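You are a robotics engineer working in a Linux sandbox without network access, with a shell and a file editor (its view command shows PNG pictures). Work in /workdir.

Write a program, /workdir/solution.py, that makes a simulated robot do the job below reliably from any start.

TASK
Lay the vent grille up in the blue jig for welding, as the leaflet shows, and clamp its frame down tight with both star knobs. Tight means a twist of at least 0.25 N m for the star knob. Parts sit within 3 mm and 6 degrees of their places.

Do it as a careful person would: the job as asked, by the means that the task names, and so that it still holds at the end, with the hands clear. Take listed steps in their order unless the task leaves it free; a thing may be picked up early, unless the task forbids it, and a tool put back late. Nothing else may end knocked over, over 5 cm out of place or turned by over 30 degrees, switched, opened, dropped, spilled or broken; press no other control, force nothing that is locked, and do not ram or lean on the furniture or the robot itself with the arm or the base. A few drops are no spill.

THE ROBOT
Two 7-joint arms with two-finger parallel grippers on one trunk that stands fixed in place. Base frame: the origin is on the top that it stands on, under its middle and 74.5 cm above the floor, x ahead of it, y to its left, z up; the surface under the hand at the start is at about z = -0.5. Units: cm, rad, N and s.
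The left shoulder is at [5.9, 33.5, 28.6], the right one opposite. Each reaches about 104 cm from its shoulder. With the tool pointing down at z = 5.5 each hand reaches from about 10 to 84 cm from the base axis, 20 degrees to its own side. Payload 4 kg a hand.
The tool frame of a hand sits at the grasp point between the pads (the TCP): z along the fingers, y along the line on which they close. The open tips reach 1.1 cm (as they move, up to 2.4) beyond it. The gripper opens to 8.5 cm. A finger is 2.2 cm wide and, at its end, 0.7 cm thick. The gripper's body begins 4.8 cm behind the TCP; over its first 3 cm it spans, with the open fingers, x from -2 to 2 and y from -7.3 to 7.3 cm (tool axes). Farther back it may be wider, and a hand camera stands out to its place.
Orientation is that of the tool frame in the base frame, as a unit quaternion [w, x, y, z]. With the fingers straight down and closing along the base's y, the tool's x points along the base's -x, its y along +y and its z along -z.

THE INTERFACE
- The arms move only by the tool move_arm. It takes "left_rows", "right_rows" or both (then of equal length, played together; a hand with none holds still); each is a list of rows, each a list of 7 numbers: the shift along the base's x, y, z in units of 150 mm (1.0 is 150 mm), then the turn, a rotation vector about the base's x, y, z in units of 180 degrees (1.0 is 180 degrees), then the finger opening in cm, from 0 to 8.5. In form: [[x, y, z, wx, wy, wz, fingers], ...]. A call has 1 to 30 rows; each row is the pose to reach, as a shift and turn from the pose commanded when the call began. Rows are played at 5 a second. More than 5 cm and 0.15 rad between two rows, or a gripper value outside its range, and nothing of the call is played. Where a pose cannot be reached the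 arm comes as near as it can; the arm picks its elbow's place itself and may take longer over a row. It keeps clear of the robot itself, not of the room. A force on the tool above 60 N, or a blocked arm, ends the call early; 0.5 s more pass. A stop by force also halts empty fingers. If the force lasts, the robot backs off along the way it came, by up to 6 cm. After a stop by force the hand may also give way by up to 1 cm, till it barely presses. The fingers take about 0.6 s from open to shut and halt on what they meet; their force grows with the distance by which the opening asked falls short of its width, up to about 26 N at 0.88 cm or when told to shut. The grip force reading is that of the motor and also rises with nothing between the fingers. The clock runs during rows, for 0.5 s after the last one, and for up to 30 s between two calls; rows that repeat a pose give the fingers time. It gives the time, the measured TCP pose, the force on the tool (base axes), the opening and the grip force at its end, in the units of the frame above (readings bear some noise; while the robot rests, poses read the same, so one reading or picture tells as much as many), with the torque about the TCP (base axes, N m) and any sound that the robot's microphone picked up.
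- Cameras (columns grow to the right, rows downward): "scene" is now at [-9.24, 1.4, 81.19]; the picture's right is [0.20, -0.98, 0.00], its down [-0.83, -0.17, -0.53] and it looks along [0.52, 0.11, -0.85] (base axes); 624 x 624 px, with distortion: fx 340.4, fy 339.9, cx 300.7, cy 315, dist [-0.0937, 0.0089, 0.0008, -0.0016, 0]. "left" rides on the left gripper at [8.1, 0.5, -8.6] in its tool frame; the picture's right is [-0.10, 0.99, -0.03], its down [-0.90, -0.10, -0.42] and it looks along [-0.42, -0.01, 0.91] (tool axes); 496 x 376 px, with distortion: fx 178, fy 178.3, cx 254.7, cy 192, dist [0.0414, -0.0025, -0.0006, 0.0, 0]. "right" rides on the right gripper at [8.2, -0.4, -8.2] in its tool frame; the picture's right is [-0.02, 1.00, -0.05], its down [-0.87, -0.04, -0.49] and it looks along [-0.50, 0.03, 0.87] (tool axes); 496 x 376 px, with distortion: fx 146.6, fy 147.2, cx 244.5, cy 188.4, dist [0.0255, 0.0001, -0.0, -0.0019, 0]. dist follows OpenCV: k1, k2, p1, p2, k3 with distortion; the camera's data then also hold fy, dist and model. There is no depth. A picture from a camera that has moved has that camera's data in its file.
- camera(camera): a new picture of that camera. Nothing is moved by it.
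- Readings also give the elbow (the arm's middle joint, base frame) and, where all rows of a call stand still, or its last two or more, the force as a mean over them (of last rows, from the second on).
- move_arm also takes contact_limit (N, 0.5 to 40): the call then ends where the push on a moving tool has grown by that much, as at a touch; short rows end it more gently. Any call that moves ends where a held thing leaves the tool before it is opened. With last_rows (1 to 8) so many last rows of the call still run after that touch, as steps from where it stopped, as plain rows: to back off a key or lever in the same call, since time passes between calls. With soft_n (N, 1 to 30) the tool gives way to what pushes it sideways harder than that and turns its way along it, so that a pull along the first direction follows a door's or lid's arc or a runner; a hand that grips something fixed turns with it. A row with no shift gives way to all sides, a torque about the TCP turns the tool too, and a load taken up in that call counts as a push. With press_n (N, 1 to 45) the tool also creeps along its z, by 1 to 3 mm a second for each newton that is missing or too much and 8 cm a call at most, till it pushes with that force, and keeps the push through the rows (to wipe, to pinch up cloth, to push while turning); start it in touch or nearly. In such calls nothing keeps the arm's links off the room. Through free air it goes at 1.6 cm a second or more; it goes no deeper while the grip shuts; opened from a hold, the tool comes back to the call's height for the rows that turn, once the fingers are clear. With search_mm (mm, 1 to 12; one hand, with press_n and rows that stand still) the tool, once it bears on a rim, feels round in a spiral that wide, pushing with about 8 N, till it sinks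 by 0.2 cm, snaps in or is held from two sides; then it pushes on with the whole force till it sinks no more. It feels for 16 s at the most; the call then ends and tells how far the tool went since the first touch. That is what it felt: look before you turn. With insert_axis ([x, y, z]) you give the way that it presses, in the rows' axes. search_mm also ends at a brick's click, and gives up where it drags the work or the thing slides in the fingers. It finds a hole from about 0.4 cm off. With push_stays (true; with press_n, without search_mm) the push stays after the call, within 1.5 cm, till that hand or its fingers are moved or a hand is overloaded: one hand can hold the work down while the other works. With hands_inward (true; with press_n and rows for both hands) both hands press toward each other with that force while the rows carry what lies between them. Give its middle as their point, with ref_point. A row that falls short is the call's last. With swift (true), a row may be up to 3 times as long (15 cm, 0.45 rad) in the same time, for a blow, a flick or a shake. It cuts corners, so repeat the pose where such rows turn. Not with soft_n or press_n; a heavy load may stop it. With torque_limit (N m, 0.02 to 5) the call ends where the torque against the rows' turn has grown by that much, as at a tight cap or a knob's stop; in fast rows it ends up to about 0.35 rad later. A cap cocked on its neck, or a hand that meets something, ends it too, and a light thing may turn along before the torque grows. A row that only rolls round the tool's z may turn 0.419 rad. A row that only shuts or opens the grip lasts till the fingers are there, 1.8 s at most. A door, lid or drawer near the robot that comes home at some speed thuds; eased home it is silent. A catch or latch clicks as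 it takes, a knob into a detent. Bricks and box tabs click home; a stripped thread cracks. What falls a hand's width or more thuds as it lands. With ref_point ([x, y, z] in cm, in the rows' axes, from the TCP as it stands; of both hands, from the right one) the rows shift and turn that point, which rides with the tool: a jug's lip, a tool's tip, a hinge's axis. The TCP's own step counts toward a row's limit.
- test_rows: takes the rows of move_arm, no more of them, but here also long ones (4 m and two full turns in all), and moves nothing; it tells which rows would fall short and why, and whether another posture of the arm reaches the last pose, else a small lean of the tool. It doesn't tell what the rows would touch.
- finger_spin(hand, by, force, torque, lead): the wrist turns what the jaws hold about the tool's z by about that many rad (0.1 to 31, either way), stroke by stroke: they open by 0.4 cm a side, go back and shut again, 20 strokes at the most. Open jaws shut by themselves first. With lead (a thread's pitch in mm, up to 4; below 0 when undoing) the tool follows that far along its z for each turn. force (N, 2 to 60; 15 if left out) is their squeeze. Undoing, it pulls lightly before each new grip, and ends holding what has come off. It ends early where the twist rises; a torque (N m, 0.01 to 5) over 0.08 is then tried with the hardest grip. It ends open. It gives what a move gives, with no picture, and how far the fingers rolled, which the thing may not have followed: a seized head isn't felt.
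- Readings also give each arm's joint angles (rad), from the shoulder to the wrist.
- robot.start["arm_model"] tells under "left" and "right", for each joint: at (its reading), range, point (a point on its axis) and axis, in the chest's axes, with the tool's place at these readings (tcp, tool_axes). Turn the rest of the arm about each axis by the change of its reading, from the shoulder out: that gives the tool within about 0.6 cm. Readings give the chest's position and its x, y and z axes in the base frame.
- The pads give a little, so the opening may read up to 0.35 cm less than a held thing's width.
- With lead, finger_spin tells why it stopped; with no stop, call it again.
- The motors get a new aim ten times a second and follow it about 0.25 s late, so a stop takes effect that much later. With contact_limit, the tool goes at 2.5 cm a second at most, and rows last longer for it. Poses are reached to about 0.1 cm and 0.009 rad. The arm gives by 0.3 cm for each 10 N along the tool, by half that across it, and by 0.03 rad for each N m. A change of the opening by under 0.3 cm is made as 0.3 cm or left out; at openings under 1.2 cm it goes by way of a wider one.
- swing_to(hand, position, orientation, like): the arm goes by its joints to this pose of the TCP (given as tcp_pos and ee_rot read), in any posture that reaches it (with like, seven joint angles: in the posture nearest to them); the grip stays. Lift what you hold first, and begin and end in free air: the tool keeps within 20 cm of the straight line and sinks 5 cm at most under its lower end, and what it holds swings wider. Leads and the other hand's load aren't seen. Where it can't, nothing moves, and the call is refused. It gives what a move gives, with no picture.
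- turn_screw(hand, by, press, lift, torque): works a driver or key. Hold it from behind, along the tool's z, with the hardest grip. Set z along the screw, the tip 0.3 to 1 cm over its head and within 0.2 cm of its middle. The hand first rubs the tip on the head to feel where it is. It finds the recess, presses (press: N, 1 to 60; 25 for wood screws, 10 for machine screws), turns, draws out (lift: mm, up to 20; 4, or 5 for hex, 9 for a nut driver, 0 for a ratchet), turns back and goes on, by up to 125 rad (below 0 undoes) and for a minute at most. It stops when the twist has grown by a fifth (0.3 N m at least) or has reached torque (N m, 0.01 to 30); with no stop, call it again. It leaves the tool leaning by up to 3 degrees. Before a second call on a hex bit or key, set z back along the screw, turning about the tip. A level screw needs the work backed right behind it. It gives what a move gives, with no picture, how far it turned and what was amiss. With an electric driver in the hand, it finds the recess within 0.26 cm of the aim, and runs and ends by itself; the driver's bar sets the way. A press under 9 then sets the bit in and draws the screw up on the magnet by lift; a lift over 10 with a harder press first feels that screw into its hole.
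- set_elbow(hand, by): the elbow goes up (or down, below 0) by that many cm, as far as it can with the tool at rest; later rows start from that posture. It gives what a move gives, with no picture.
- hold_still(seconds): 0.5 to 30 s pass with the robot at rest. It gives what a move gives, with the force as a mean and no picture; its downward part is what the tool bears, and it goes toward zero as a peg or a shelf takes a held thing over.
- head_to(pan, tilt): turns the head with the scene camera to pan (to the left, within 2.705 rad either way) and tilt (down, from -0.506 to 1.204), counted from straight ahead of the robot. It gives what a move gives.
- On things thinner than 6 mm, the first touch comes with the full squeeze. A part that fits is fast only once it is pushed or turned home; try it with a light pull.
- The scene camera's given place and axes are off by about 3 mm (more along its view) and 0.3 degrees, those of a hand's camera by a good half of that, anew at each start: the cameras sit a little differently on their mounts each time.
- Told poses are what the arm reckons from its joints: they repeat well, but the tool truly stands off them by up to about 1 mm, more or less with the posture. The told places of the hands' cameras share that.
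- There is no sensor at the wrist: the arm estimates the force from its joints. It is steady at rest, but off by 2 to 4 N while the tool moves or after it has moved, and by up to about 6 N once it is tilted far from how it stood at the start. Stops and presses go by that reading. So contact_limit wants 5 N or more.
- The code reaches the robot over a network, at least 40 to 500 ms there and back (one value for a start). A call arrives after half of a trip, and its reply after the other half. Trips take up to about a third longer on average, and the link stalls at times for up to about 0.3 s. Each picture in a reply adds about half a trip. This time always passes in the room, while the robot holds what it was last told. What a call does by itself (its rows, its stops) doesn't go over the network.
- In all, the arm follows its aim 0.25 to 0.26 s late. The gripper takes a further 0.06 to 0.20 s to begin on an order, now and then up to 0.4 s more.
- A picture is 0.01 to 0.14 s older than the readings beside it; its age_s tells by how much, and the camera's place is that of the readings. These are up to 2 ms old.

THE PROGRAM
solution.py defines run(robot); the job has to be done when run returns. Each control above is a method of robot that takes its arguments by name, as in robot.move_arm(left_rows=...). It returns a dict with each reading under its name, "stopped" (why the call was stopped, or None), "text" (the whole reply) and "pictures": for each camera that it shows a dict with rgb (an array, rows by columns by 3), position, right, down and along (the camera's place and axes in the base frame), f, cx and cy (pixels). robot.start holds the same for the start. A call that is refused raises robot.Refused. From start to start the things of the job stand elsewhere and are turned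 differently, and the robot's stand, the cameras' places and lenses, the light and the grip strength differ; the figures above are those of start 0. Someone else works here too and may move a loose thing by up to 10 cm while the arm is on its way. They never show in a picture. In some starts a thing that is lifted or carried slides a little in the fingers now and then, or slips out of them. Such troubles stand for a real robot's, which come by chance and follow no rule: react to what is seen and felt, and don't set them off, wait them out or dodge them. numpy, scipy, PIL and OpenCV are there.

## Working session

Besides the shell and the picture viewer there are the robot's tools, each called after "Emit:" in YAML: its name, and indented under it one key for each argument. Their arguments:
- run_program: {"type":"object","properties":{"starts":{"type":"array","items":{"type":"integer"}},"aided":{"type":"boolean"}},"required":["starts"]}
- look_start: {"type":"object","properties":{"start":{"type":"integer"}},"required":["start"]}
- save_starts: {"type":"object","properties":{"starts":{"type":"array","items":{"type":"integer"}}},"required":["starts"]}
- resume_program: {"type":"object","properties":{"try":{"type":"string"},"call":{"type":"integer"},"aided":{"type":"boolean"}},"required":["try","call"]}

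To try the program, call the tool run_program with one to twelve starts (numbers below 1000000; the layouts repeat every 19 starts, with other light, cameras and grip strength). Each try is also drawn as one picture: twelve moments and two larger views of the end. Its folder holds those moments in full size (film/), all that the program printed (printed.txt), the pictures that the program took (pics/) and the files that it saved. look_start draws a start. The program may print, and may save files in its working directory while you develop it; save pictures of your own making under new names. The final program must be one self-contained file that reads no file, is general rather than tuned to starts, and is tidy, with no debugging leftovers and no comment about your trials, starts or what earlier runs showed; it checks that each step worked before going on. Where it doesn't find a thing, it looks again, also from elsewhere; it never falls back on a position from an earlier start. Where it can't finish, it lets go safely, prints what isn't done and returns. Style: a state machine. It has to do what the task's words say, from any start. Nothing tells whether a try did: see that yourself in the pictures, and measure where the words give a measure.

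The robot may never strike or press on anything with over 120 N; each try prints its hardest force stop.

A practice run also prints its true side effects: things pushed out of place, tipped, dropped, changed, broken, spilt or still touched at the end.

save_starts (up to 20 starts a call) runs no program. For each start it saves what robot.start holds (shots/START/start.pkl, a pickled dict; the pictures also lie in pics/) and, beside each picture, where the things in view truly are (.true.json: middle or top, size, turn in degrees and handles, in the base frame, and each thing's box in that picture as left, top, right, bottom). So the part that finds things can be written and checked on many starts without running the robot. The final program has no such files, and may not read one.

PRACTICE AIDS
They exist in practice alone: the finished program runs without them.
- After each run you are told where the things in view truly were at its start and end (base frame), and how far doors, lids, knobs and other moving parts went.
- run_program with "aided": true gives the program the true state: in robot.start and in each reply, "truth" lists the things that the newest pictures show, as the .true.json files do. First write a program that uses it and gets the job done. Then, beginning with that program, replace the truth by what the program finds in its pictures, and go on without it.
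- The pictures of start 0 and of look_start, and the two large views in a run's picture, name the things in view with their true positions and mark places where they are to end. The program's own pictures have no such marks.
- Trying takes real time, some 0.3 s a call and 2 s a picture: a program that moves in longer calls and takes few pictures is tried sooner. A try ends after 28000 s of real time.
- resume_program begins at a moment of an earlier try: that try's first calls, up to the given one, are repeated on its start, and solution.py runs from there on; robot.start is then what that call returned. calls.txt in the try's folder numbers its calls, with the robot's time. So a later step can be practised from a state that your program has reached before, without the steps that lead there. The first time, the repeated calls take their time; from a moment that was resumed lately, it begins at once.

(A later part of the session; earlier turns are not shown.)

```bash
cd /workdir && cat src/10_* src/20_* src/30_*
```

```text
import collections
import contextlib
import itertools

import cv2
import numpy as np
from scipy import ndimage
from scipy.sparse.csgraph import dijkstra
from scipy.spatial.transform import Rotation

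UP = np.array([0.0, 0.0, 1.0])
DEG = np.pi / 180


class Trouble(Exception):
    """A step did not work out; the state machine decides what comes next."""


# ---------------------------------------------------------------- geometry

def pose(xyz=(0, 0, 0), yaw=0.0):
    c, s = np.cos(yaw), np.sin(yaw)
    return np.array([[c, -s, 0, xyz[0]], [s, c, 0, xyz[1]], [0, 0, 1, xyz[2]], [0, 0, 0, 1.0]])


def motion(shift=(0, 0, 0), turn=(0, 0, 0)):
    T = pose(shift)
    T[:3, :3] = cv2.Rodrigues(np.array(turn, float))[0]
    return T


def moved(T, shift=(0, 0, 0), turn=(0, 0, 0)):
    """T shifted, and turned about its own origin, both in the outer axes."""
    out = pose(T[:3, 3] + shift)
    out[:3, :3] = cv2.Rodrigues(np.array(turn, float))[0] @ T[:3, :3]
    return out


def raised(T, by):
    return pose((0, 0, by)) @ T


def scaled(T, factor):
    return T @ np.diag([factor, factor, factor, 1.0])


def inv(T):
    return np.linalg.inv(T)


def apply(T, points):
    return np.asarray(points, float) @ T[:3, :3].T + T[:3, 3]


def turn_between(A, B):
    return Rotation.from_matrix(B[:3, :3] @ A[:3, :3].T).as_rotvec()


def turn_onto(a, b):
    """The least turn that takes one direction to another."""
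    return unit(np.cross(a, b)) * np.arctan2(norm(np.cross(a, b)), a @ b)


def yaw_of(T):
    return np.arctan2(T[1, 0], T[0, 0])


def wrapped(angle, period=2 * np.pi):
    return (angle + period / 2) % period - period / 2


def norm(v):
    return np.linalg.norm(v, axis=-1)


def unit(v):
    return v / np.maximum(norm(v)[..., None], 1e-9)


class Prism:
    """An outline, drawn out from lo to hi along the z of a frame. hides and gap need it convex."""

    def __init__(self, outline, lo, hi, frame=np.eye(4), hole=False):
        self.made_of = outline, lo, hi, frame, hole
        self.n = len(outline)
        self.corners = apply(frame, [(*p, z) for z in (lo, hi) for p in outline])
        low, high = self.corners[:self.n], self.corners[self.n:]
        axis, sides = unit(high[0] - low[0]), np.roll(low, -1, 0) - low
        sense = np.sign(np.cross(low, sides).sum(0) @ axis) * (-1 if hole else 1)
        self.normals = np.vstack([sense * unit(np.cross(sides, axis)), -axis, axis])
        self.offsets = (np.vstack([low, low[0], high[0]]) * self.normals).sum(1)

    def at(self, T):
        outline, lo, hi, frame, hole = self.made_of
        return Prism(outline, lo, hi, T @ frame, hole)

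    def edges(self):
        """Each edge as its two ends and the normals of its two faces."""
        n, c, f = self.n, self.corners, self.normals
        for i in range(n):
            j = (i + 1) % n
            yield c[i], c[j], f[n], f[i]
            yield c[n + i], c[n + j], f[n + 1], f[i]
            yield c[j], c[n + j], f[i], f[j]

    def hides(self, eye, points, grow=0.0):
        """Which of the lines from the eye to the points pass through the prism."""
        rate = (points - eye) @ self.normals.T
        rate[np.abs(rate) < 1e-9] = 1e-9
        t = (self.offsets + grow - self.normals @ eye) / rate
        return np.where(rate < 0, t, 0).max(-1) < np.where(rate > 0, t, 1).min(-1).clip(max=1)

    def gap(self, points):
        """How far at least the points lie outside (below 0: inside)."""
        return (points @ self.normals.T - self.offsets).max(-1)


def box(x, y, z, frame=np.eye(4)):
    """A box from its spans; a single number spans as far to either side."""
    x, y, z = [(-span, span) if np.isscalar(span) else span for span in (x, y, z)]
    return Prism([(x[0], y[0]), (x[1], y[0]), (x[1], y[1]), (x[0], y[1])], *z, frame)


def polygon(radius, n=24, x=0.0, y=0.0):
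    a = np.arange(n) * 2 * np.pi / n
    return np.c_[x + radius * np.cos(a), y + radius * np.sin(a)]


def axes(x, y, z):
    T = np.eye(4)
    T[:3, :3] = np.transpose([x, y, z])
    return T


def clearance(balls, solids):
    """The least gap between balls (x, y, z, radius) and solids."""
    return min([(solid.gap(balls[..., :3]) - balls[..., 3]).min() for solid in solids], default=np.inf)


def ball_gap(ours, theirs):
    return (norm(ours[:, None, :3] - theirs[:, :3]) - ours[:, 3:] - theirs[:, 3]).min()


class Shape:
    """Convex solids, with points along the drawn edges and in the core to be matched to pictures."""

    def __init__(self, scale, solids, drawn=None, spacing=0.25):
        grown = scaled(np.eye(4), scale)
        self.solids = [solid.at(grown) for solid in solids]
        rows, shares = [], []
        for a, b, n1, n2 in (edge for prism in drawn or solids for edge in prism.at(grown).edges()):
            length = norm(b - a)
            count = int(np.ceil(length / spacing / np.clip(np.sqrt(length / 4), 0.5, 2.5)))
            rows += [(a + (b - a) * (k + 0.5) / count, unit(b - a), n1, n2) for k in range(count)]
            shares += [length / count * (1 if n1 @ n2 < 0.8 else 0.15)] * count
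        self.points, self.tangents, self.face1, self.face2 = np.array(rows).transpose(1, 0, 2)
        self.few = np.searchsorted(np.cumsum(shares), (np.arange(130) + 0.5) / 130 * np.sum(shares))
        low, size = self.points.min(0), np.ptp(self.points, axis=0)
        cells = np.floor((self.points - low) / size * 0.999 * np.ceil(size / 2.0 - 0.5)) @ (1, 100, 0)
        self.stretches = np.float32(cells[:, None] == np.unique(cells[self.few]))
        inside = np.random.default_rng(0).uniform(low, low + size, (1000, 3))
        self.core = inside[np.min([solid.gap(inside) for solid in self.solids], 0) < -0.05][:30]


# ---------------------------------------------------------------- the kit
# Nominal sizes in cm; the kit's true scale is measured on the jig. The jig's frame lies in the middle of
# the plate's top, with x across the plate, away from the robot, and y along it.

PLATE = np.array([12.91, 20.92])
PLATE_THICKNESS = 1.0
STUD_AT, STUD_HEIGHT = 16.55, 3.8
SIDEWAYS = axes((1, 0, 0), (0, 0, 1), (0, 1, 0))

# Stops, mirrored into all quarters: the axis that they face, the face's place and back, their middle and length.
STOPS = [(0, 3.5, 1, 3.2, 2.0), (0, 2.9, -1, 3.2, 2.0), (0, 9.3, -1, 3.2, 1.6), (0, 11.4, 1, 10.0, 1.6),
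         (1, 14.6, 1, 10.4, 1.6), (1, 14.6, 1, 6.0, 1.6), (1, 12.5, -1, 0.0, 3.0)]


def jig_shape(scale):
    solids = [box(*PLATE, (-PLATE_THICKNESS, 0))]
    for side in (1, -1):
        for axis, face, back, middle, length in STOPS:
            profile = [(face, 0), (face + back * 0.6, 0), (face + back * 0.6, 0.9), (face + back * 0.3, 0.9), (face, 0.5)]
            frame = axes(side * np.eye(3)[axis], UP, np.eye(3)[1 - axis])
            solids += [Prism(profile, at - length / 2, at + length / 2, frame) for at in {middle, -middle}]
        heel = pose((0, side * 19.15, 0))
        solids += [box(1.88, 0.8, (0, 2), heel), box((1.25, 1.88), 0.8, (2, 2.7), heel),
                   box((-1.88, -1.25), 0.8, (2, 2.7), heel), Prism(polygon(0.4, 12, 0, side * STUD_AT), 0, STUD_HEIGHT)]
    return Shape(scale, solids)


def tube_solids(length):
    return [box(length / 2, 1, 1)], None


def bar_solids(length, notches, up):
    """A flat bar on edge, notched to half its height from above (up = 1) or from below (up = -1)."""
    ends = [-length / 2] + [at + side * 0.3 for at in notches for side in (-1, 1)] + [length / 2]
    outline = [(ends[-1], up), (ends[-1], -up), (ends[0], -up), (ends[0], up)]
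    for at in notches:
        outline += [(at + x, up * z) for x, z in ((-0.55, 1), (-0.3, 0.7), (-0.3, 0), (0.3, 0), (0.3, 0.7), (0.55, 1))]
    teeth = [box(span, 0.25, (0, up)) for span in zip(ends[::2], ends[1::2])]
    return [box(length / 2, 0.25, (-up, 0))] + teeth, [Prism(outline, -0.25, 0.25, SIDEWAYS)]


def ring_solids():
    outer, inner = polygon(2.82, 18), polygon(2.58, 18)
    wall = [Prism([outer[i - 1], outer[i], inner[i], inner[i - 1]], -0.95, 0.95) for i in range(18)]
    return wall, [Prism(polygon(2.83, 36), -0.95, 0.95), Prism(polygon(2.53, 36), -0.95, 0.95, hole=True)]


def clamp_solids():
    body = box(3.5, 1.2, 0.5)
    return [body], [body, Prism(polygon(0.48, 18), -0.5, 0.5, hole=True)]


def knob_solids():
    hub = Prism(polygon(0.9, 12), -1.25, 0.1)
    star = polygon(1.86 + 0.14 * np.cos(np.arange(48) * np.pi / 4), 48)
    return [hub, Prism(polygon(1.72, 12), 0.1, 1.25)], [hub, Prism(star, 0.1, 1.25)]


def rack_solids():
    board = box(7.5, 9, 0.6)
    blocks = [box(1, (side * 0.35, side * 1.1), (0.6, 1.7), pose((x, 3.6 * slot, 0)))
              for x in (-4.5, 4.5) for slot in range(-2, 3) for side in (1, -1)]
    return [board] + blocks, [board]


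class Kind:
    """One sort of part: its looks, how often it repeats in a full turn, and its seats in the jig."""

    def __init__(self, scale, name, colour, size, solids, turns, seats):
        self.name, self.colour, self.turns = name, colour, turns
        self.sort = name.split()[-1]
        self.half = np.array(size) * scale / 2
        self.shape = Shape(scale, *solids)
        self.round, self.long = turns > 2, size[0] > 10
        self.hull = Prism(polygon(self.half[0], 16), -self.half[2], self.half[2]) if self.round else box(*self.half)
        self.seats = [pose(np.array(seat[:3]) * scale, seat[3] * DEG) for seat in seats]
        rolls = {'tube': 4, 'ring': 2, 'clamp': 2}.get(self.sort, 1)
        self.rolls = np.array([motion(turn=(2 * np.pi * k / rolls, 0, 0)) for k in range(rolls)])
        self.twins = np.array([pose(yaw=yaw * DEG) @ roll for yaw in range(0, 360, 30 if self.round else 180) for roll in self.rolls])

    def upright(self, T):
        """Of the poses that look the same, the most upright one."""
        return max(T @ self.rolls, key=lambda twin: twin[2, 2])

    def tilt(self, T):
        return np.arccos(np.clip(self.upright(T)[2, 2], -1, 1))

    def misfit(self, A, B):
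        """How far the part's corners lie apart between two poses."""
        T = self.upright(inv(A) @ B)
        T = T @ pose(yaw=(0 if self.round else wrapped(yaw_of(T), np.pi)) - yaw_of(T))
        return norm(apply(T, self.hull.corners) - self.hull.corners).max()


def kit(scale):
    """The parts in the leaflet's order."""
    both = (1, -1)
    return [Kind(scale, *row) for row in (
        ('long tube', 'red', (29.1, 2, 2), tube_solids(29.1), 2, [(s * 10.35, 0, 1, 90) for s in both]),
        ('short tube', 'red', (18.58, 2, 2), tube_solids(18.58), 2, [(0, s * 13.55, 1, 0) for s in both]),
        ('long bar', 'steel', (24.9, 0.5, 2), bar_solids(24.9, (-6.4, 0, 6.4), 1), 2, [(s * 3.2, 0, 1, 90) for s in both]),
        ('short bar', 'steel', (18.5, 0.5, 2), bar_solids(18.5, (-3.2, 3.2), -1), 2, [(0, y, 1, 0) for y in (0, 6.4, -6.4)]),
        ('ring', 'gold', (5.65, 5.65, 2), ring_solids(), 24, [(s * 6.4, t * 9.6, 1, 0) for s in both for t in both]),
        ('clamp', 'gold', (7, 2.4, 1), clamp_solids(), 2, [(0, s * STUD_AT, 2.5, 90) for s in both]),
        ('knob', 'dark', (4, 4, 2.5), knob_solids(), 6, [(0, s * STUD_AT, 4.25, 0) for s in both]))]


def rack_kind(scale):
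    return Kind(scale, 'rack', 'wood', (15, 18, 1.2), rack_solids(), 2, [])


class Part:
    def __init__(self, kind, T):
        self.kind, self.T = kind, T
        self.seat = None

    def solids(self):
        return [solid.at(self.T) for solid in self.kind.shape.solids]


# ---------------------------------------------------------------- one arm

def tool_pose(xyz, heading, pitch=0.0):
    """Fingers down, the camera toward the heading; pitch leans the wrist that way."""
    return pose(xyz, heading) @ motion(turn=(0, pitch, 0)) @ np.diag([1.0, -1, -1, 1])


def tip_reach(opening):
    """How far the fingertips stand out beyond the TCP: the fingers swing on links."""
    return 2.4 - 5.3 * (1 - np.sqrt(1 - ((opening / 2 - 0.5) / 5.7) ** 2))


def finger_points(opening):
    """Points on the fingers in the tool frame."""
    y, z = opening / 2, tip_reach(opening)
    profile = [(0, 0), (0.38, 0), (0.75, 0), (0, 0.7), (1.25, 0.7), (0, 1.6), (1.6, 1.6), (0, 2.8), (2.1, 2.8), (3.0, 4.3)]
    return np.array([(x, side * (y + out), z - up) for side in (1, -1) for x in np.linspace(-1.1, 1.1, 6)
                     for out, up in profile])


def hand_balls(opening):
    """Fingers, body and camera as balls (x, y, z, radius) in the tool frame."""
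    y = 4.1 + 0.15 * opening
    knuckles = [(x, side * y, -7.0, 2.1) for x in (-0.8, 0.8) for side in (1, -1)]
    fingers = [(0, side * (opening / 2 + out), tip_reach(opening) - up, radius)
               for side in (1, -1) for out, up, radius in ((0.6, 1.2, 1.2), (1.3, 4.2, 1.8))]
    body = [(0, 0, -8.0, 3.2), (0, 0, -12.0, 4.2), (-3.0, 0, -10.3, 3.2), (8.3, 0, -10.0, 2.8), (5.0, 2.0, -15.5, 3.5),
            (5.0, -2.0, -15.5, 3.5), (0, 0, -17.0, 4.3), (0, 0, -21.0, 4.3), (0, 0, -26.0, 4.8)]
    return np.array(fingers + knuckles + body)


def finger_hulls(opening):
    """Corners of convex bodies in the tool frame that take in what the hand hides from its camera."""
    y, z = opening / 2, tip_reach(opening)
    pad = [(1.15, y, z + 0.1), (1.15, y + 0.8, z + 0.1), (1.15, y + 1.35, z - 0.8), (1.15, y, z - 4), (1.15, y + 1.5, z - 4)]
    links = [(1.4, y + 0.1, z - 3.7), (1.4, y + 3.0, z - 4.1), (1.9, y + 0.1, z - 4.8), (1.9, 0.7, -7.5), (1.9, 6.5, -8.5),
             (1.4, 5.5 + 0.22 * opening, -6.5)]
    palm = [(2.0, 3.8, -5.6), (2.0, -3.8, -5.6), (3.8, 3.8, -9.0), (3.8, -3.8, -9.0)]
    return [np.vstack([np.array(hull) * (1, side, 1), np.array(hull) * (-1, side, 1)])
            for hull in (pad, links, palm) for side in (1, -1)]


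def carried(T, balls):
    """Points or balls that ride with one or many frames."""
    centres = balls[:, :3] @ np.swapaxes(T[..., :3, :3], -1, -2) + T[..., None, :3, 3]
    return np.concatenate([centres, balls[:, 3:] + 0 * centres[..., :1]], -1)


class Linkage:
    """Forward and inverse kinematics from the robot's own arm model."""

    def __init__(self, model, chest):
        self.limits = np.array(model['range'])
        axes, points = np.array(model['axis'], float), np.array(model['point']) + chest
        tool = pose(np.array(model['tcp']) + chest)
        tool[:3, :3] = np.array(model['tool_axes']).T
        self.axes, self.points = unit(axes), points
        frames = self.frames(-np.array(model['at']))
        self.axes = np.array([T[:3, :3] @ a for T, a in zip(frames, self.axes)])
        self.points = np.array([apply(T, p) for T, p in zip(frames, points)])
        self.tool = frames[6] @ tool
        self.base = self.points[0, :2]

    def frames(self, q):
        out, T = [], np.eye(4)
        for axis, point, angle in zip(self.axes, self.points, np.transpose(q)):
            K, angle = np.cross(np.eye(3), axis), angle[..., None, None]
            step = np.eye(4) + 0 * angle
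            step[..., :3, :3] += np.sin(angle) * K + (1 - np.cos(angle)) * (K @ K)
            step[..., :3, 3] = point - step[..., :3, :3] @ point
            T = T @ step
            out.append(T)
        return out

    def forward(self, q):
        """The tool's pose and the places of shoulder, elbow and wrist, for one or many postures."""
        frames = self.frames(q)
        joints = [frames[i][..., :3, :] @ np.r_[self.points[i], 1] for i in (1, 3, 5)]
        return frames[6] @ self.tool, np.stack(joints, -2)

    def inverse(self, T, spare=0.015):
        """Joint angles for a pose with the elbow straight up, or None."""
        shoulder, elbow, wrist = self.points[[1, 3, 5]]
        upper, fore, aside = elbow[2] - shoulder[2], wrist[2] - elbow[2], wrist[1] - self.base[1]
        x, y, z = apply(T, (0, 0, wrist[2] - self.tool[2, 3])) - (*self.base, shoulder[2])
        out = np.sqrt(max(x * x + y * y - aside ** 2, 1e-6))
        cosine = (out ** 2 + z ** 2 - upper ** 2 - fore ** 2) / (2 * upper * fore)
        if not -1 < cosine < np.cos(0.3):
            return None
        q1, q4 = np.arctan2(y, x) - np.arctan2(aside, out), np.arccos(cosine)
        q2 = np.arctan2(out, z) - np.arctan2(fore * np.sin(q4), upper + fore * cosine)
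        M = ((pose(yaw=q1) @ motion(turn=(0, q2 + q4, 0)))[:3, :3].T @ T[:3, :3] @ self.tool[:3, :3].T)
        q5 = wrapped(np.arctan2(M[1, 2], M[0, 2]), np.pi) if abs(M[1, 2]) > 0.01 else 0.0
        M = pose(yaw=-q5)[:3, :3] @ M
        q = np.array([q1, q2, 0, q4, q5, np.arctan2(M[0, 2], M[2, 2]), np.arctan2(M[1, 0], M[1, 1])])
        q[::2] *= np.sign(self.axes[::2, 2])
        spare = np.r_[[spare] * 6, 0.12]
        return q if np.all((q > self.limits[:, 0] + spare) & (q < self.limits[:, 1] - spare)) else None


class Arm:
    """The moves of one arm, in absolute poses."""

    def __init__(self, robot, side):
        self.robot, self.side = robot, side
        self.linkage = Linkage(robot.start['arm_model'][side], np.array(robot.start['chest position']))
        self.read(robot.start)
        self.aim, self.fingers = self.T, min(self.opening, 8.5)
        self.load = np.zeros((0, 4))

    def links(self, q):
        """Upper arm and forearm as balls."""
        share = np.linspace(0, 2, 17)
        centres = np.maximum(0, 1 - np.abs(share[:, None] - (0, 1, 2))) @ self.linkage.forward(q)[1]
        radii = np.interp(share, (0, 0.3, 0.7, 1, 1.4, 1.7, 2), (7, 5.2, 5.2, 7, 4.8, 4.6, 5.3))
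        return np.concatenate([centres, radii[:, None] + 0 * centres[..., :1]], -1)

    def read(self, reply):
        w, x, y, z = reply[self.side + '_ee_rot']
        self.T = pose(reply[self.side + '_tcp_pos'])
        self.T[:3, :3] = Rotation.from_quat([x, y, z, w]).as_matrix()
        self.q = np.array(reply[self.side + '_joint angles'])
        self.opening = reply[self.side + '_opening']
        self.force = np.array(reply[self.side + '_wrist_force'])
        self.reply = reply

    def play(self, poses, fingers=None, **options):
        """Plays the poses as rows. Gives why the call stopped early, or None."""
        self.fingers = self.fingers if fingers is None else float(np.clip(fingers, 0, 8.5))
        rows = [np.r_[(T - self.aim)[:3, 3] / 15, turn_between(self.aim, T) / np.pi, self.fingers].tolist()
                for T in poses]
        self.read(self.robot.move_arm(**{self.side + '_rows': rows}, **options))
        short = norm((self.T - poses[-1])[:3, 3]) > 1.0 or norm(turn_between(self.T, poses[-1])) > 0.06
        self.aim = self.T if self.reply['stopped'] or short else poses[-1]
        return self.reply['stopped'] or ('fell short' if short else None)

    def line(self, T, fingers=None, step=2.0, **options):
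        shift, turn = (T - self.aim)[:3, 3], turn_between(self.aim, T)
        n = int(np.clip(np.ceil(max(norm(shift) / step, norm(turn) / 0.1)), 1, 30))
        return self.play([moved(self.aim, shift * k / n, turn * k / n) for k in range(1, n + 1)], fingers, **options)

    def grip(self, fingers):
        if abs(fingers - self.fingers) > 0.05:
            self.play([self.aim], fingers)

    @property
    def empty(self):
        """Whether the fingers, told to shut, hold nothing."""
        return self.opening < 0.15 or 'left the tool' in (self.reply['stopped'] or '')

    def spin(self, by, torque, lead):
        self.read(self.robot.finger_spin(hand=self.side, by=by, torque=torque, lead=lead))
        self.aim, self.fingers = self.T, min(self.opening, 8.5)
        return self.reply

    def swing(self, q, T):
        """Goes by the joints to a pose. Gives why it did not get there, or None."""
        x, y, z, w = Rotation.from_matrix(T[:3, :3]).as_quat().tolist()
        try:
            self.read(self.robot.swing_to(hand=self.side, position=T[:3, 3].tolist(), orientation=[w, x, y, z], like=q.tolist()))
        except self.robot.Refused as refusal:
            return str(refusal)
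        self.aim = self.T if self.reply['stopped'] else T
        return self.reply['stopped']
```

```bash
cd /workdir && cat src/40_* src/45_* src/60_*
```

```text
# ---------------------------------------------------------------- the room

BENCH = (-42.0, 36.0), (-60.0, 60.0)


def on_bench(frame, points, margin):
    low, high = np.transpose(BENCH)
    places = apply(inv(frame), points)[..., :2]
    return np.all((places > low + margin) & (places < high - margin), -1)


class Room:
    """What the arms keep clear of, and ways between it. Its frame lies on the bench under the jig's middle."""

    def __init__(self, arms, frame, leaflet):
        self.arms, self.frame, self.level = arms, frame, frame[2, 3]
        self.headroom = 6.0
        self.random = np.random.default_rng(0)
        (_, back), (right, left) = BENCH
        foot, leaflet_right, leaflet_left = leaflet
        self.leaflet = Prism([(foot, 0), (back, 0), (back, 31), (foot + 7, 31)], leaflet_right, leaflet_left, frame @ SIDEWAYS)
        self.feet = [box((-15, 8.7), 3.2, (-2, 11.3)), Prism(polygon(6.0, 12), -2, 7)]
        self.trunk = [Prism([(-4.5, 10), (3, 10), (-6, 50), (-6, 72), (-14, 72), (-14, 50)], -3.2, 3.2, SIDEWAYS),
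                      box((-17, -2), 9, (70, 90))]
        for arm in arms:
            self.feet += [Prism(polygon(5.2, 12, *arm.linkage.base), -2, 20), box(5, 5, (-2, 1.5), pose((*arm.linkage.base, 0)))]
            self.trunk.append(Prism(polygon(6.5, 12, *arm.linkage.base), 20, 34))
        self.trunk += self.feet
        self.fixed = self.trunk + [self.leaflet, box((back, 300), 300, 300, frame), box(300, (left, 300), 300, frame),
                                   box((-25, back), (-300, right - 2), 22, frame)]

    def spare(self, arm, q, opening, extra=np.zeros((0, 4)), other_q=None):
        """The least gap of an arm, its hand and extra balls on the tool to the room, over one or many postures.
        The other arm counts if its posture is given."""
        T = arm.linkage.forward(q)[0]
        links, hand = arm.links(q)[..., 5:, :], carried(T, np.vstack([hand_balls(opening), extra]))
        balls = np.concatenate([links, hand], -2).reshape(-1, 4)
        gap = clearance(balls, self.fixed)
        if other_q is None:
            return gap
        other = self.other(arm)
        hand = carried(other.linkage.forward(other_q)[0], hand_balls(other.opening))
        return min(gap, ball_gap(balls, np.vstack([other.links(other_q), hand])) - 0.5)

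    def other(self, arm):
        return self.arms[arm is self.arms[0]]

    def reaches(self, arm, T, opening, gap):
        q = arm.linkage.inverse(T)
        return q is not None and self.spare(arm, q, opening) > gap

    def route(self, arm, goal):
        """Postures that lead the arm and its load to the goal, high over the loose things, or None."""

        def gaps(q):
            T = arm.linkage.forward(q)[0]
            balls = carried(T, np.vstack([hand_balls(arm.opening), arm.load]))
            return np.array([self.spare(arm, q, arm.opening, arm.load, self.other(arm).q),
                             (balls[..., 2] - balls[..., 3]).min() - self.level])

        def free(i, j):
            share = np.linspace(0, 1, 3 + int(np.abs(nodes[j] - nodes[i]) @ (30, 30, 20, 25, 15, 15, 8)))[:, None]
            postures = nodes[i] + share * (nodes[j] - nodes[i])
            middle = postures[np.minimum(norm(postures - nodes[0]), norm(postures - nodes[1])) > 0.3]
            return np.all(gaps(postures) >= least) and (not len(middle) or np.all(gaps(middle) >= wanted))

        wanted = np.array([1.2, self.headroom])
        least = np.minimum(wanted, np.minimum(gaps(arm.q), gaps(goal)) - 0.15)
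        nodes, known = [arm.q, goal], {}
        for count in (2, 12, 40, 100):
            nodes += [q for q in self.vias(arm, goal, count - len(nodes)) if np.all(gaps(q) > wanted + 0.5)]
            cost = norm((np.array(nodes)[:, None] - nodes) * (2, 2, 2, 2, 2, 1, 0.6)) + 0.3
            while True:
                for edge in (edge for edge, ok in known.items() if not ok):
                    cost[edge] = cost[edge[::-1]] = 0
                before = dijkstra(cost, indices=1, return_predecessors=True)[1]
                if before[0] < 0:
                    break
                path = [0]
                while path[-1] != 1:
                    path.append(before[path[-1]])
                if all(known.get(edge) or known.setdefault(edge, free(*edge)) for edge in zip(path, path[1:])):
                    return [nodes[i] for i in path[1:]]
        return None

    def vias(self, arm, goal, count):
        """Random upright postures around the way to the goal."""
        ends = arm.linkage.forward(np.array([arm.q, goal]))[1][:, 2] - (0, 0, 31)
        for _ in range(count * 2):
            place = ends[0] + (ends[1] - ends[0]) * np.clip(self.random.uniform(-0.2, 1.2), 0, 1)
            place += self.random.uniform((-1, -1, 0), (1, 1, 1)) * self.random.uniform(4, 12 + count / 2)
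            q = arm.linkage.inverse(tool_pose(place, self.random.uniform(-np.pi, np.pi)))
            if q is not None:
                if self.random.random() < 0.6:
                    q[6] = np.interp(self.random.uniform(-0.4, 1.4), (0, 1), (arm.q[6], goal[6]))
                yield q

    def go(self, arm, T):
        """Swings the arm to a pose in free air."""
        goal = arm.linkage.inverse(T)
        route = None if goal is None else self.route(arm, goal)
        if route is None:
            raise Trouble('no free way for the %s arm' % arm.side)
        for end in route:
            start = arm.q
            pieces = int(np.ceil(np.max(np.abs(end - start) / (0.8, 0.6, 1, 0.7, 1.2, 0.9, 3.2)) + 1e-6))
            for k in range(1, pieces + 1):
                q = start + (end - start) * k / pieces
                stopped = arm.swing(q, T if end is goal and k == pieces else arm.linkage.forward(q)[0])
                if stopped:
                    raise Trouble('the %s arm was stopped on its way: %s' % (arm.side, stopped))

    def park(self, arm):
        """Folds the arm up high over its own base, out of the other's way and of the head's view."""
        for angle in (75, 50, 25, 0):
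            q = np.array([np.sign(arm.linkage.base[1] * arm.linkage.axes[0, 2]) * angle * DEG, -0.3, 0, 1.55, 0, np.pi - 1.25, 0])
            if self.spare(arm, q, 8.5) > 3:
                break
        if np.abs(q - arm.q)[:6].max() > 0.15:
            self.go(arm, arm.linkage.forward(q)[0])


# ---------------------------------------------------------------- searching

class Relief:
    """The heights of the known things over the bench."""

    STEP = 0.1

    def __init__(self, frame, solids):
        self.level = frame[2, 3]
        self.to_cells = inv(scaled(frame @ pose((BENCH[0][0], BENCH[1][0], 0)), self.STEP))
        heights = np.full([int(np.ptp(span) / self.STEP) for span in BENCH[::-1]], self.level, np.float32)
        for solid in sorted(solids, key=lambda solid: solid.corners[:, 2].max()):
            corners = np.int32(np.round(apply(self.to_cells, solid.corners)[:, :2]))
            cv2.fillConvexPoly(heights, cv2.convexHull(corners), solid.corners[:, 2].max())
        self.grown = {0: heights}

    def above(self, points, margin=0):
        """How high the points are over the highest thing within the margin."""
        if margin not in self.grown:
            size = 2 * round(margin / self.STEP) + 1
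            self.grown[margin] = cv2.dilate(self.grown[0], cv2.getStructuringElement(cv2.MORPH_ELLIPSE, (size, size)))
        heights = self.grown[margin]
        x, y = np.moveaxis(np.rint(apply(self.to_cells, points)[..., :2]).astype(int), -1, 0)
        return points[..., 2] - heights[y.clip(0, len(heights) - 1), x.clip(0, heights.shape[1] - 1)]


def weakest(shares):
    """A mean that the lowest values pull down."""
    return 1 / (1 / (0.04 + shares.clip(0))).mean(-1)


def merit(kind, poses, views, fields, relief):
    """How well the pictures bear out a part at each of many poses. Every stretch of it needs edges."""
    shape = kind.shape
    points, tangents, face1, face2 = (np.float32(a[shape.few]) for a in (shape.points, shape.tangents, shape.face1, shape.face2))
    sharp = np.float32((face1 * face2).sum(1) < 0.8) * (0.5 if kind.colour == 'steel' else 0.15)
    rim, core = np.zeros((3, len(poses), len(points)), np.float32), np.zeros((2, len(poses)), np.float32)
    for view, field in zip(views, fields):
        near = np.flatnonzero(view.faces(poses[:, :3, 3], kind.half[0] / 2))
        if not len(near):
            continue
        T = np.float32(inv(view.T) @ poses[near])
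        turn, shift = T[:, :3, :3].transpose(0, 2, 1), T[:, None, :3, 3]
        eyes = -(turn * shift).sum(2)
        first, second = (eyes @ face.T - (points * face).sum(1) for face in (face1, face2))
        local, along = points @ turn + shift, tangents @ turn
        _, cosine, sine, seen = np.moveaxis(sample(field, view.pixels(local)), -1, 0)
        dx, dy = (along[..., i] * local[..., 2] - local[..., i] * along[..., 2] for i in (0, 1))
        edge = (cosine * (dy * dy - dx * dx) - sine * 2 * dx * dy) / (dx * dx + dy * dy + 1e-6)
        shown = seen * np.where(first * second < 0, 1, (first > 0) * sharp)
        rim[:, near] += seen, shown * edge, shown
        like, _, _, seen = np.moveaxis(sample(field, view.pixels(np.float32(shape.core) @ turn + shift)), -1, 0)
        core[:, near] += (like * seen).mean(1), seen.mean(1)
    seen, edge, shown = (rim / np.maximum(rim[0], 1)) @ shape.stretches[shape.few]
    edges = weakest((edge + 0.08) / (shown + 0.5))
    heights = relief.above(points @ poses[:, :3, :3].transpose(0, 2, 1) + poses[:, None, :3, 3])
    misplaced = ramp(-heights, 0.15, 0.5).mean(1) + 0.3 * ramp(heights.min(1), 0.3, 2)
    return core[0] / (core[1] + 0.02) * (0.05 + edges) * ramp(seen.sum(1) / len(points), -0.5, 0.8) - misplaced


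def seek(kind, views, relief, places, tumbled):
    """The likeliest poses of a part near some places, best first. Unless tumbled, it lies level at their height."""
    random = np.random.default_rng(0)
    sizes = [view.focal[0] / norm(view.T[:3, 3] - places[norm(places - view.T[:3, 3]).argmin()]) for view in views]

    def fields(blur):
        return [view.field(kind.colour, blur * size) for view, size in zip(views, sizes)]

    seen = np.array([sample(field, view.project(places)) for view, field in zip(views, fields(0.3 + kind.half[1] / 4))])
    odds = ((seen[..., 0] * seen[..., 3]).sum(0) / (seen[..., 3].sum(0) + 0.1)) ** 3 + 1e-9
    poses = np.array([pose(place, random.uniform(0, 2 * np.pi))
                      for place in random.choice(places, 12000 if tumbled else 4000, p=odds / odds.sum())])
    if tumbled:
        angles = random.uniform(-1, 1, (len(poses), 2)) ** (3, 1) * (min(4 / kind.half[0], 0.8), np.pi)
        poses[:, :3, :3] = poses[:, :3, :3] @ Rotation.from_euler('YX', angles).as_matrix()
        poses[:, 2, 3] -= relief.above(carried(poses, kind.shape.points[kind.shape.few])).min(1)
    steps = np.r_[1 + kind.half[0] / 6, 1, 1, 1 / np.sqrt((kind.half ** 2).sum() - kind.half ** 2)]
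    steps *= (1, 1, tumbled, tumbled, tumbled, 1)
    scores = merit(kind, poses, views, fields(0.6), relief)
    for keep, brood, blur in ((400, 6, 0.5), (150, 12, 0.25), (50, 20, 0.12), (20, 30, 0.06)):
        order = np.argsort(-scores)[:1500]
        crowd = np.tril(norm(poses[order, None, :2, 3] - poses[order, :2, 3]) < 1.5, -1).sum(1)
        poses, maps = poses[order[crowd < keep / 8][:keep]], fields(blur)
        for _ in range(6 if tumbled else 2):
            change = random.normal(size=(len(poses), brood, 6)) * (random.random((len(poses), brood, 6)) < 0.6)
            change *= steps * (blur + 0.05) * np.linspace(0, 3, brood)[:, None]
            moves = np.tile(np.eye(4), (len(poses), brood, 1, 1))
            moves[..., :3, :3] = Rotation.from_rotvec(change[..., 3:].reshape(-1, 3)).as_matrix().reshape(-1, brood, 3, 3)
            moves[..., :3, 3] = change[..., :3]
            young = poses[:, None] @ moves
            scores = merit(kind, young.reshape(-1, 4, 4), views, maps, relief).reshape(-1, brood)
            poses, scores = young[np.arange(len(young)), scores.argmax(1)], scores.max(1)
    order = np.argsort(-scores)
    return poses[order], scores[order]


def seek_rack(kind, views, frame):
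    """The pose at which the rack's board takes in most wood and leaves least around it."""
    best = -np.inf, None
    for yaw in np.arange(-90, 90, 3) * DEG:
        points = grid(frame @ pose((0, 0, 2 * kind.half[2]), yaw), (-60, 60), (-60, 60), 0.4)
        wood, seen = np.transpose([view.read(view.field('wood', 0.1)[..., 0], points) for view in views], (1, 0, 2, 3))
        wood = (wood * seen).sum(0) / (seen.sum(0) + 0.1) * on_bench(frame, points, 0)
        inner, outer = (cv2.boxFilter(wood, -1, tuple(2 * np.int32(kind.half[:2] / 0.4) + more), normalize=False) for more in (1, 7))
        gain = 2 * inner - outer
        if gain.max() > best[0]:
            best = gain.max(), pose(points.reshape(-1, 3)[gain.argmax()] - kind.half[2] * UP, yaw_of(frame) + yaw)
    return fit(kind, best[1], views, (0.3, 0.3, 0, 0, 0, 0.03))[0]


def fit(kind, T, views, spread, hiders=(), frame=None):
    """Refines a part's pose within a spread of shifts and turns in a frame: by default a level one along the part.
    Gives the pose, and how well the edges support it. The part may look a little longer or shorter than it is."""
    spread = np.array(spread, float)
    frame = pose(T[:3, 3], yaw_of(T)) if frame is None else frame
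    within = inv(frame) @ T

    def placed(x):
        return frame @ motion(x[:3] * spread[:3], x[3:6] * spread[3:]) @ within

    def placing(x, view):
        longer = 0.1 * (x[6] - 0.7) / kind.half[0] if kind.long else 0
        return inv(view.T) @ placed(x) @ np.diag([1 + longer, 1, 1, 1])

    x, shown, found = match(kind.shape, kind.colour, views, placing, 7, hiders)
    stretches = kind.shape.stretches[shown]
    return placed(x), weakest((found @ stretches + found.mean()) / (stretches.sum(0) + 1))


def settled(kind, T, relief):
    """The pose with a face flat on what is under it, if the part lies about so."""
    normal = max([*T[:3, :3].T, *-T[:3, :3].T], key=lambda axis: axis[2])
    flat = moved(T, turn=turn_onto(normal, UP))
    points = apply(flat, kind.shape.points)
    points[:, :2] += 0.15 * (flat[:2, 3] - points[:, :2])
    flat = raised(flat, -relief.above(points).min())
    return kind.upright(flat if kind.misfit(T, flat) < 0.55 else T)


# ---------------------------------------------------------------- planning the grasps

# The tool's pose in the part's frame; a rough grasp holds the part too loosely to seat it.
Grasp = collections.namedtuple('Grasp', 'tool width rough cost')

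# How much wider than the part the fingers open, how far they keep from other things, and what that costs.
APPROACHES = [(2.0, 0.4, 0.0), (1.0, 0.2, 0.7), (0.5, 0.2, 2.0), (0.5, 0, 6.0)]
RELEASE = 0.8


def holds(kind):
    """Where the pads can take a part: a frame whose y runs between them, the width there,
    half the size of the patch that they bear on, and whether the hold is rough."""
    length, thickness, height = kind.half
    if kind.sort == 'knob':
        for k in range(12):
            yield pose((0, 0, 0.54 * height), k * 30 * DEG), (1.81, 2)[k % 2] * length, (0.9, 0.46 * height), k % 2 == 1
    elif kind.sort == 'ring':
        for k in range(24):
            yield pose(yaw=k * 15 * DEG), 2 * length, (0.5, height), False
            yield pose(yaw=k * 15 * DEG) @ pose((0, (-1) ** k * (length - 0.25), 0)), 0.5, (0.5, height), True
    else:
        most = min(int((length - 1.1) / 1.35), 6)
        for k, step, askew in itertools.product(range(4), range(-most, most + 1), (0, 10, -10, 20, -20)):
            across, up = (height, thickness) if k % 2 else (thickness, height)
            width = 2 * (across * np.cos(askew * DEG) + up * abs(np.sin(askew * DEG)))
            yield motion((1.35 * step, 0, 0), ((90 * k + askew) * DEG, 0, 0)), width, (2, up), askew != 0
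        for k in () if kind.long else (1, -1):
            yield pose(yaw=k * np.pi / 2), 2 * length, (thickness, height), True


def grasps(kind):
    found = []
    pad = grid(SIDEWAYS, (-1, 1), (-1.95, -0.05), 0.1).reshape(-1, 3)
    for pitch, beyond in itertools.product(range(-180, 180, 10), (0.8, 0.55, 0.3, 0.12, -0.1, -0.4)):
        tips = tool_pose((0, 0, 0), 0, pitch * DEG) @ pose((0, 0, beyond))
        for frame, width, patch, rough in holds(kind):
            if abs(tips[2, 2]) < 0.75 and not (kind.round and width > 1):
                continue
            bite = np.all(np.abs(apply(tips, pad)[:, ::2]) < patch, 1).sum() * 0.01
            tool = frame @ tips @ pose((0, 0, -tip_reach(width)))
            if bite > 0.55 and clearance(carried(tool, hand_balls(width)[4:]), [kind.hull]) > 0.7:
                lean = kind.tilt(tool_pose((0, 0, 0), 0) @ inv(tool))
                found.append(Grasp(tool, width, rough, 2 / bite + norm(frame[:2, 3]) / 3 + (lean / 0.4) ** 2 + 4 * rough))
    return sorted(found, key=lambda grasp: grasp.cost)


def leeway(relief, tools, opening, margin):
    """How much lower the hand could go from each of many poses."""
    balls = carried(tools, hand_balls(opening)[4:])
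    return np.minimum(relief.above(carried(tools, finger_points(opening)), margin).min(-1) - 0.08,
                      (relief.above(balls[..., :3], 2) - balls[..., 3]).min(-1) - 0.4)


class Planner:
    """Chooses how a part is picked up, and how it goes on from there."""

    def __init__(self, stock):
        self.stock, self.station, self.room = stock, stock.station, stock.room
        self.grasps = {kind: grasps(kind) for kind in stock.kinds}

    def hover(self, kind, grasp, T):
        """The tool's pose straight over T at which its load is clear of everything."""
        lowest = apply(T @ inv(grasp.tool), kind.hull.corners)[:, 2].min()
        return raised(T, max(2.0, self.room.level + self.room.headroom + 0.5 + 0.1 * kind.half[0] - lowest))

    def works(self, arm, kind, grasp, T, opening):
        return self.room.reaches(arm, T, opening, 0.6) and self.room.reaches(arm, self.hover(kind, grasp, T), opening, 0.8)

    def pick(self, part, failures):
        """The arm, the grasp and the opening with which to take a part, unlike the tool poses that failed."""
        kind, relief = part.kind, self.stock.relief(part)
        options = [grasp for grasp in self.grasps[kind] if part.T[2] @ grasp.tool[:, 2] < -0.45]
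        tools, widths = part.T @ np.array([grasp.tool for grasp in options]), np.array([grasp.width for grasp in options])
        costs, openings = np.full(len(options), np.inf), np.zeros(len(options))
        for (wider, margin, cost), width in itertools.product(APPROACHES, set(widths)):
            k = np.flatnonzero((widths == width) & np.isinf(costs))
            opening = min(width + wider, 8.5)
            k = k[(leeway(relief, tools[k], opening, margin) > 0) & (leeway(relief, tools[k], width, 0) > 0)]
            costs[k], openings[k] = cost, opening
        costs += [grasp.cost for grasp in options] + (np.arccos(-tools[:, 2, 2].clip(-1, 1)) / 0.4) ** 2
        for T in failures:
            costs += 2 * np.exp(-(((tools - T) * (2, 2, 2, 0.3)) ** 2).sum((1, 2)))
        ranking = [(costs[k] + abs(norm(part.T[:2, 3] - arm.linkage.base) - 40) / 8, k, arm)
                   for k in np.flatnonzero(np.isfinite(costs)) for arm in self.room.arms]
        picks = ((arm, options[k], openings[k]) for _, k, arm in sorted(ranking, key=lambda entry: entry[0])
                 if self.works(arm, kind, options[k], tools[k], openings[k]))
        tried = []
        for arm, grasp, opening in itertools.islice(picks, 250):
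            grasp = grasp._replace(rough=grasp.rough or (not kind.long and kind.tilt(part.T) > 0.02))
            if self.seating(arm, kind, grasp, relief):
                return arm, grasp, opening
            tried.append((arm, grasp, opening))
        if not tried:
            raise Trouble('no hand can take the %s where it lies' % kind.name)
        return next((pick for pick in tried[:10] if self.meeting(pick[0], kind, pick[1], relief)), tried[0])

    def seating(self, arm, kind, grasp, relief):
        """A free seat that the arm can put its load in: its number, the part's pose there in the jig's frame,
        and how far over that the fingers have to let go. None if there is none."""
        if grasp.rough or kind is not self.stock.wanted():
            return None
        jig, opening = self.station.jig_for[arm], grasp.width + RELEASE
        for lean, seat in itertools.product((0, 0.025, 0.05) if kind.round else (0,), self.stock.free_seats(kind)):
            goals = jig @ kind.seats[seat] @ kind.twins
            away = unit(np.r_[goals[0, :2, 3] - arm.linkage.base, 0])
            goals[:, :3, :3] = motion(turn=lean * np.cross(UP, away))[:3, :3] @ goals[:, :3, :3]
            tools = goals @ grasp.tool
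            drops = np.maximum(-leeway(relief, tools, opening, 0.2), -leeway(relief, tools, grasp.width, 0.2)).clip(0)
            fits = (drops <= 1.4 * (kind.sort == 'ring')) & (tools[:, 2, 2] < (-0.995 if kind.sort == 'knob' else -0.75))
            ways = [k for k in np.flatnonzero(fits) if self.works(arm, kind, grasp, raised(tools[k], drops[k]), opening)]
            if ways:
                k = max(ways, key=lambda k: self.ease(arm, raised(tools[k], drops[k]), opening))
                return seat, inv(jig) @ goals[k], drops[k]
        return None

    def ease(self, arm, T, opening):
        q = arm.linkage.inverse(T)
        return min(self.room.spare(arm, q, opening), 4) - abs(q[6])

    def meeting(self, arm, kind, grasp, relief):
        """For a bar that is held by its edges: a grasp by which the other arm can seat it,
        and a pose in the air at which both hands can hold it. None if there is none."""
        if kind.sort != 'bar' or grasp.rough or grasp.width < kind.half[2]:
            return None
        room, taker = self.room, self.room.other(arm)
        hand = carried(grasp.tool, hand_balls(grasp.width + 2))
        free = (second for second in self.grasps[kind]
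                if not second.rough and second.width < kind.half[2] and ball_gap(hand, carried(second.tool, hand_balls(3))) > 1.8)
        free = list(itertools.islice(free, 60))
        second = next((second for second in free if self.seating(taker, kind, second, relief)), free[0])
        down = motion(turn=turn_onto(unit(grasp.tool[:3, 2] + second.tool[:3, 2]), -UP))
        for z, y, x, yaw in itertools.product((4, 10, 16), (0, 10, -10), (38, 30, 46), range(0, 360, 15)):
            T = pose((x, y, room.level + room.headroom + z), yaw * DEG) @ down
            postures = [[each.linkage.inverse(T @ tool @ pose((0, 0, -back)), 0.1) for back in (0, 6)]
                        for each, tool in ((arm, grasp.tool), (taker, second.tool))]
            if all(q is not None for pair in postures for q in pair) and all(
                    min(room.spare(arm, q, 4, other_q=p), room.spare(taker, p, 3) - 2, room.spare(arm, q, 4) - 2) > 0
                    for q, p in zip(postures[0], postures[1][::-1])):
                return second, T
        return None

    def resting(self, arm, part, grasp):
        """The tool's pose that stands its load on a bare place of the bench, as upright as may be."""
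        kind, room, relief = part.kind, self.room, self.stock.relief(part)
        places = grid(room.frame, *BENCH, 3.0).reshape(-1, 3)
        walls = np.min([solid.gap(places + UP) for solid in room.fixed], 0)
        costs = 0.3 * norm(places - part.T[:3, 3]) + 2 * (13 - walls).clip(0) + room.random.uniform(0, 4, len(places))
        for each in room.arms:
            costs += (np.abs(norm(places[:, :2] - each.linkage.base) - 46) - 16).clip(0)
        places = places[np.argsort(costs)]
        places = places[on_bench(room.frame, places, 8) & (relief.above(places, 4) > -0.1)][:120]
        leans = [motion(turn=(roll * DEG, 0, 0)) @ tool_pose((0, 0, 0), 0, pitch * DEG)
                 for roll in range(-20, 21, 10) for pitch in range(-60, 41, 10)]
        for lean in sorted(leans, key=lambda T: kind.tilt(T @ inv(grasp.tool)) + 0.1 * T[2, 2] + 0.5 * abs(T[2, 1])):
            body = lean @ inv(grasp.tool)
            start = pose((*-body[:2, 3], -apply(body, kind.shape.points)[:, 2].min())) @ lean
            for margin, place in itertools.product((4, 2), places):
                tools = np.array([pose(place, yaw * DEG) for yaw in range(0, 360, 30)]) @ start
                points = carried(tools @ inv(grasp.tool), kind.shape.points[kind.shape.few])
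                bare = np.all((relief.above(points, margin) > -0.1) & on_bench(room.frame, points, 4), 1)
                for k in np.flatnonzero(bare & (leeway(relief, tools, grasp.width + 2, 0.4) > -0.3)):
                    if (min(solid.gap(points[k]).min() for solid in room.fixed) > 3
                            and room.reaches(arm, tools[k], 8.5, 2) and self.works(arm, kind, grasp, tools[k], 8.5)):
                        return tools[k]
        raise Trouble('there is no bare place for the %s' % kind.name)
```

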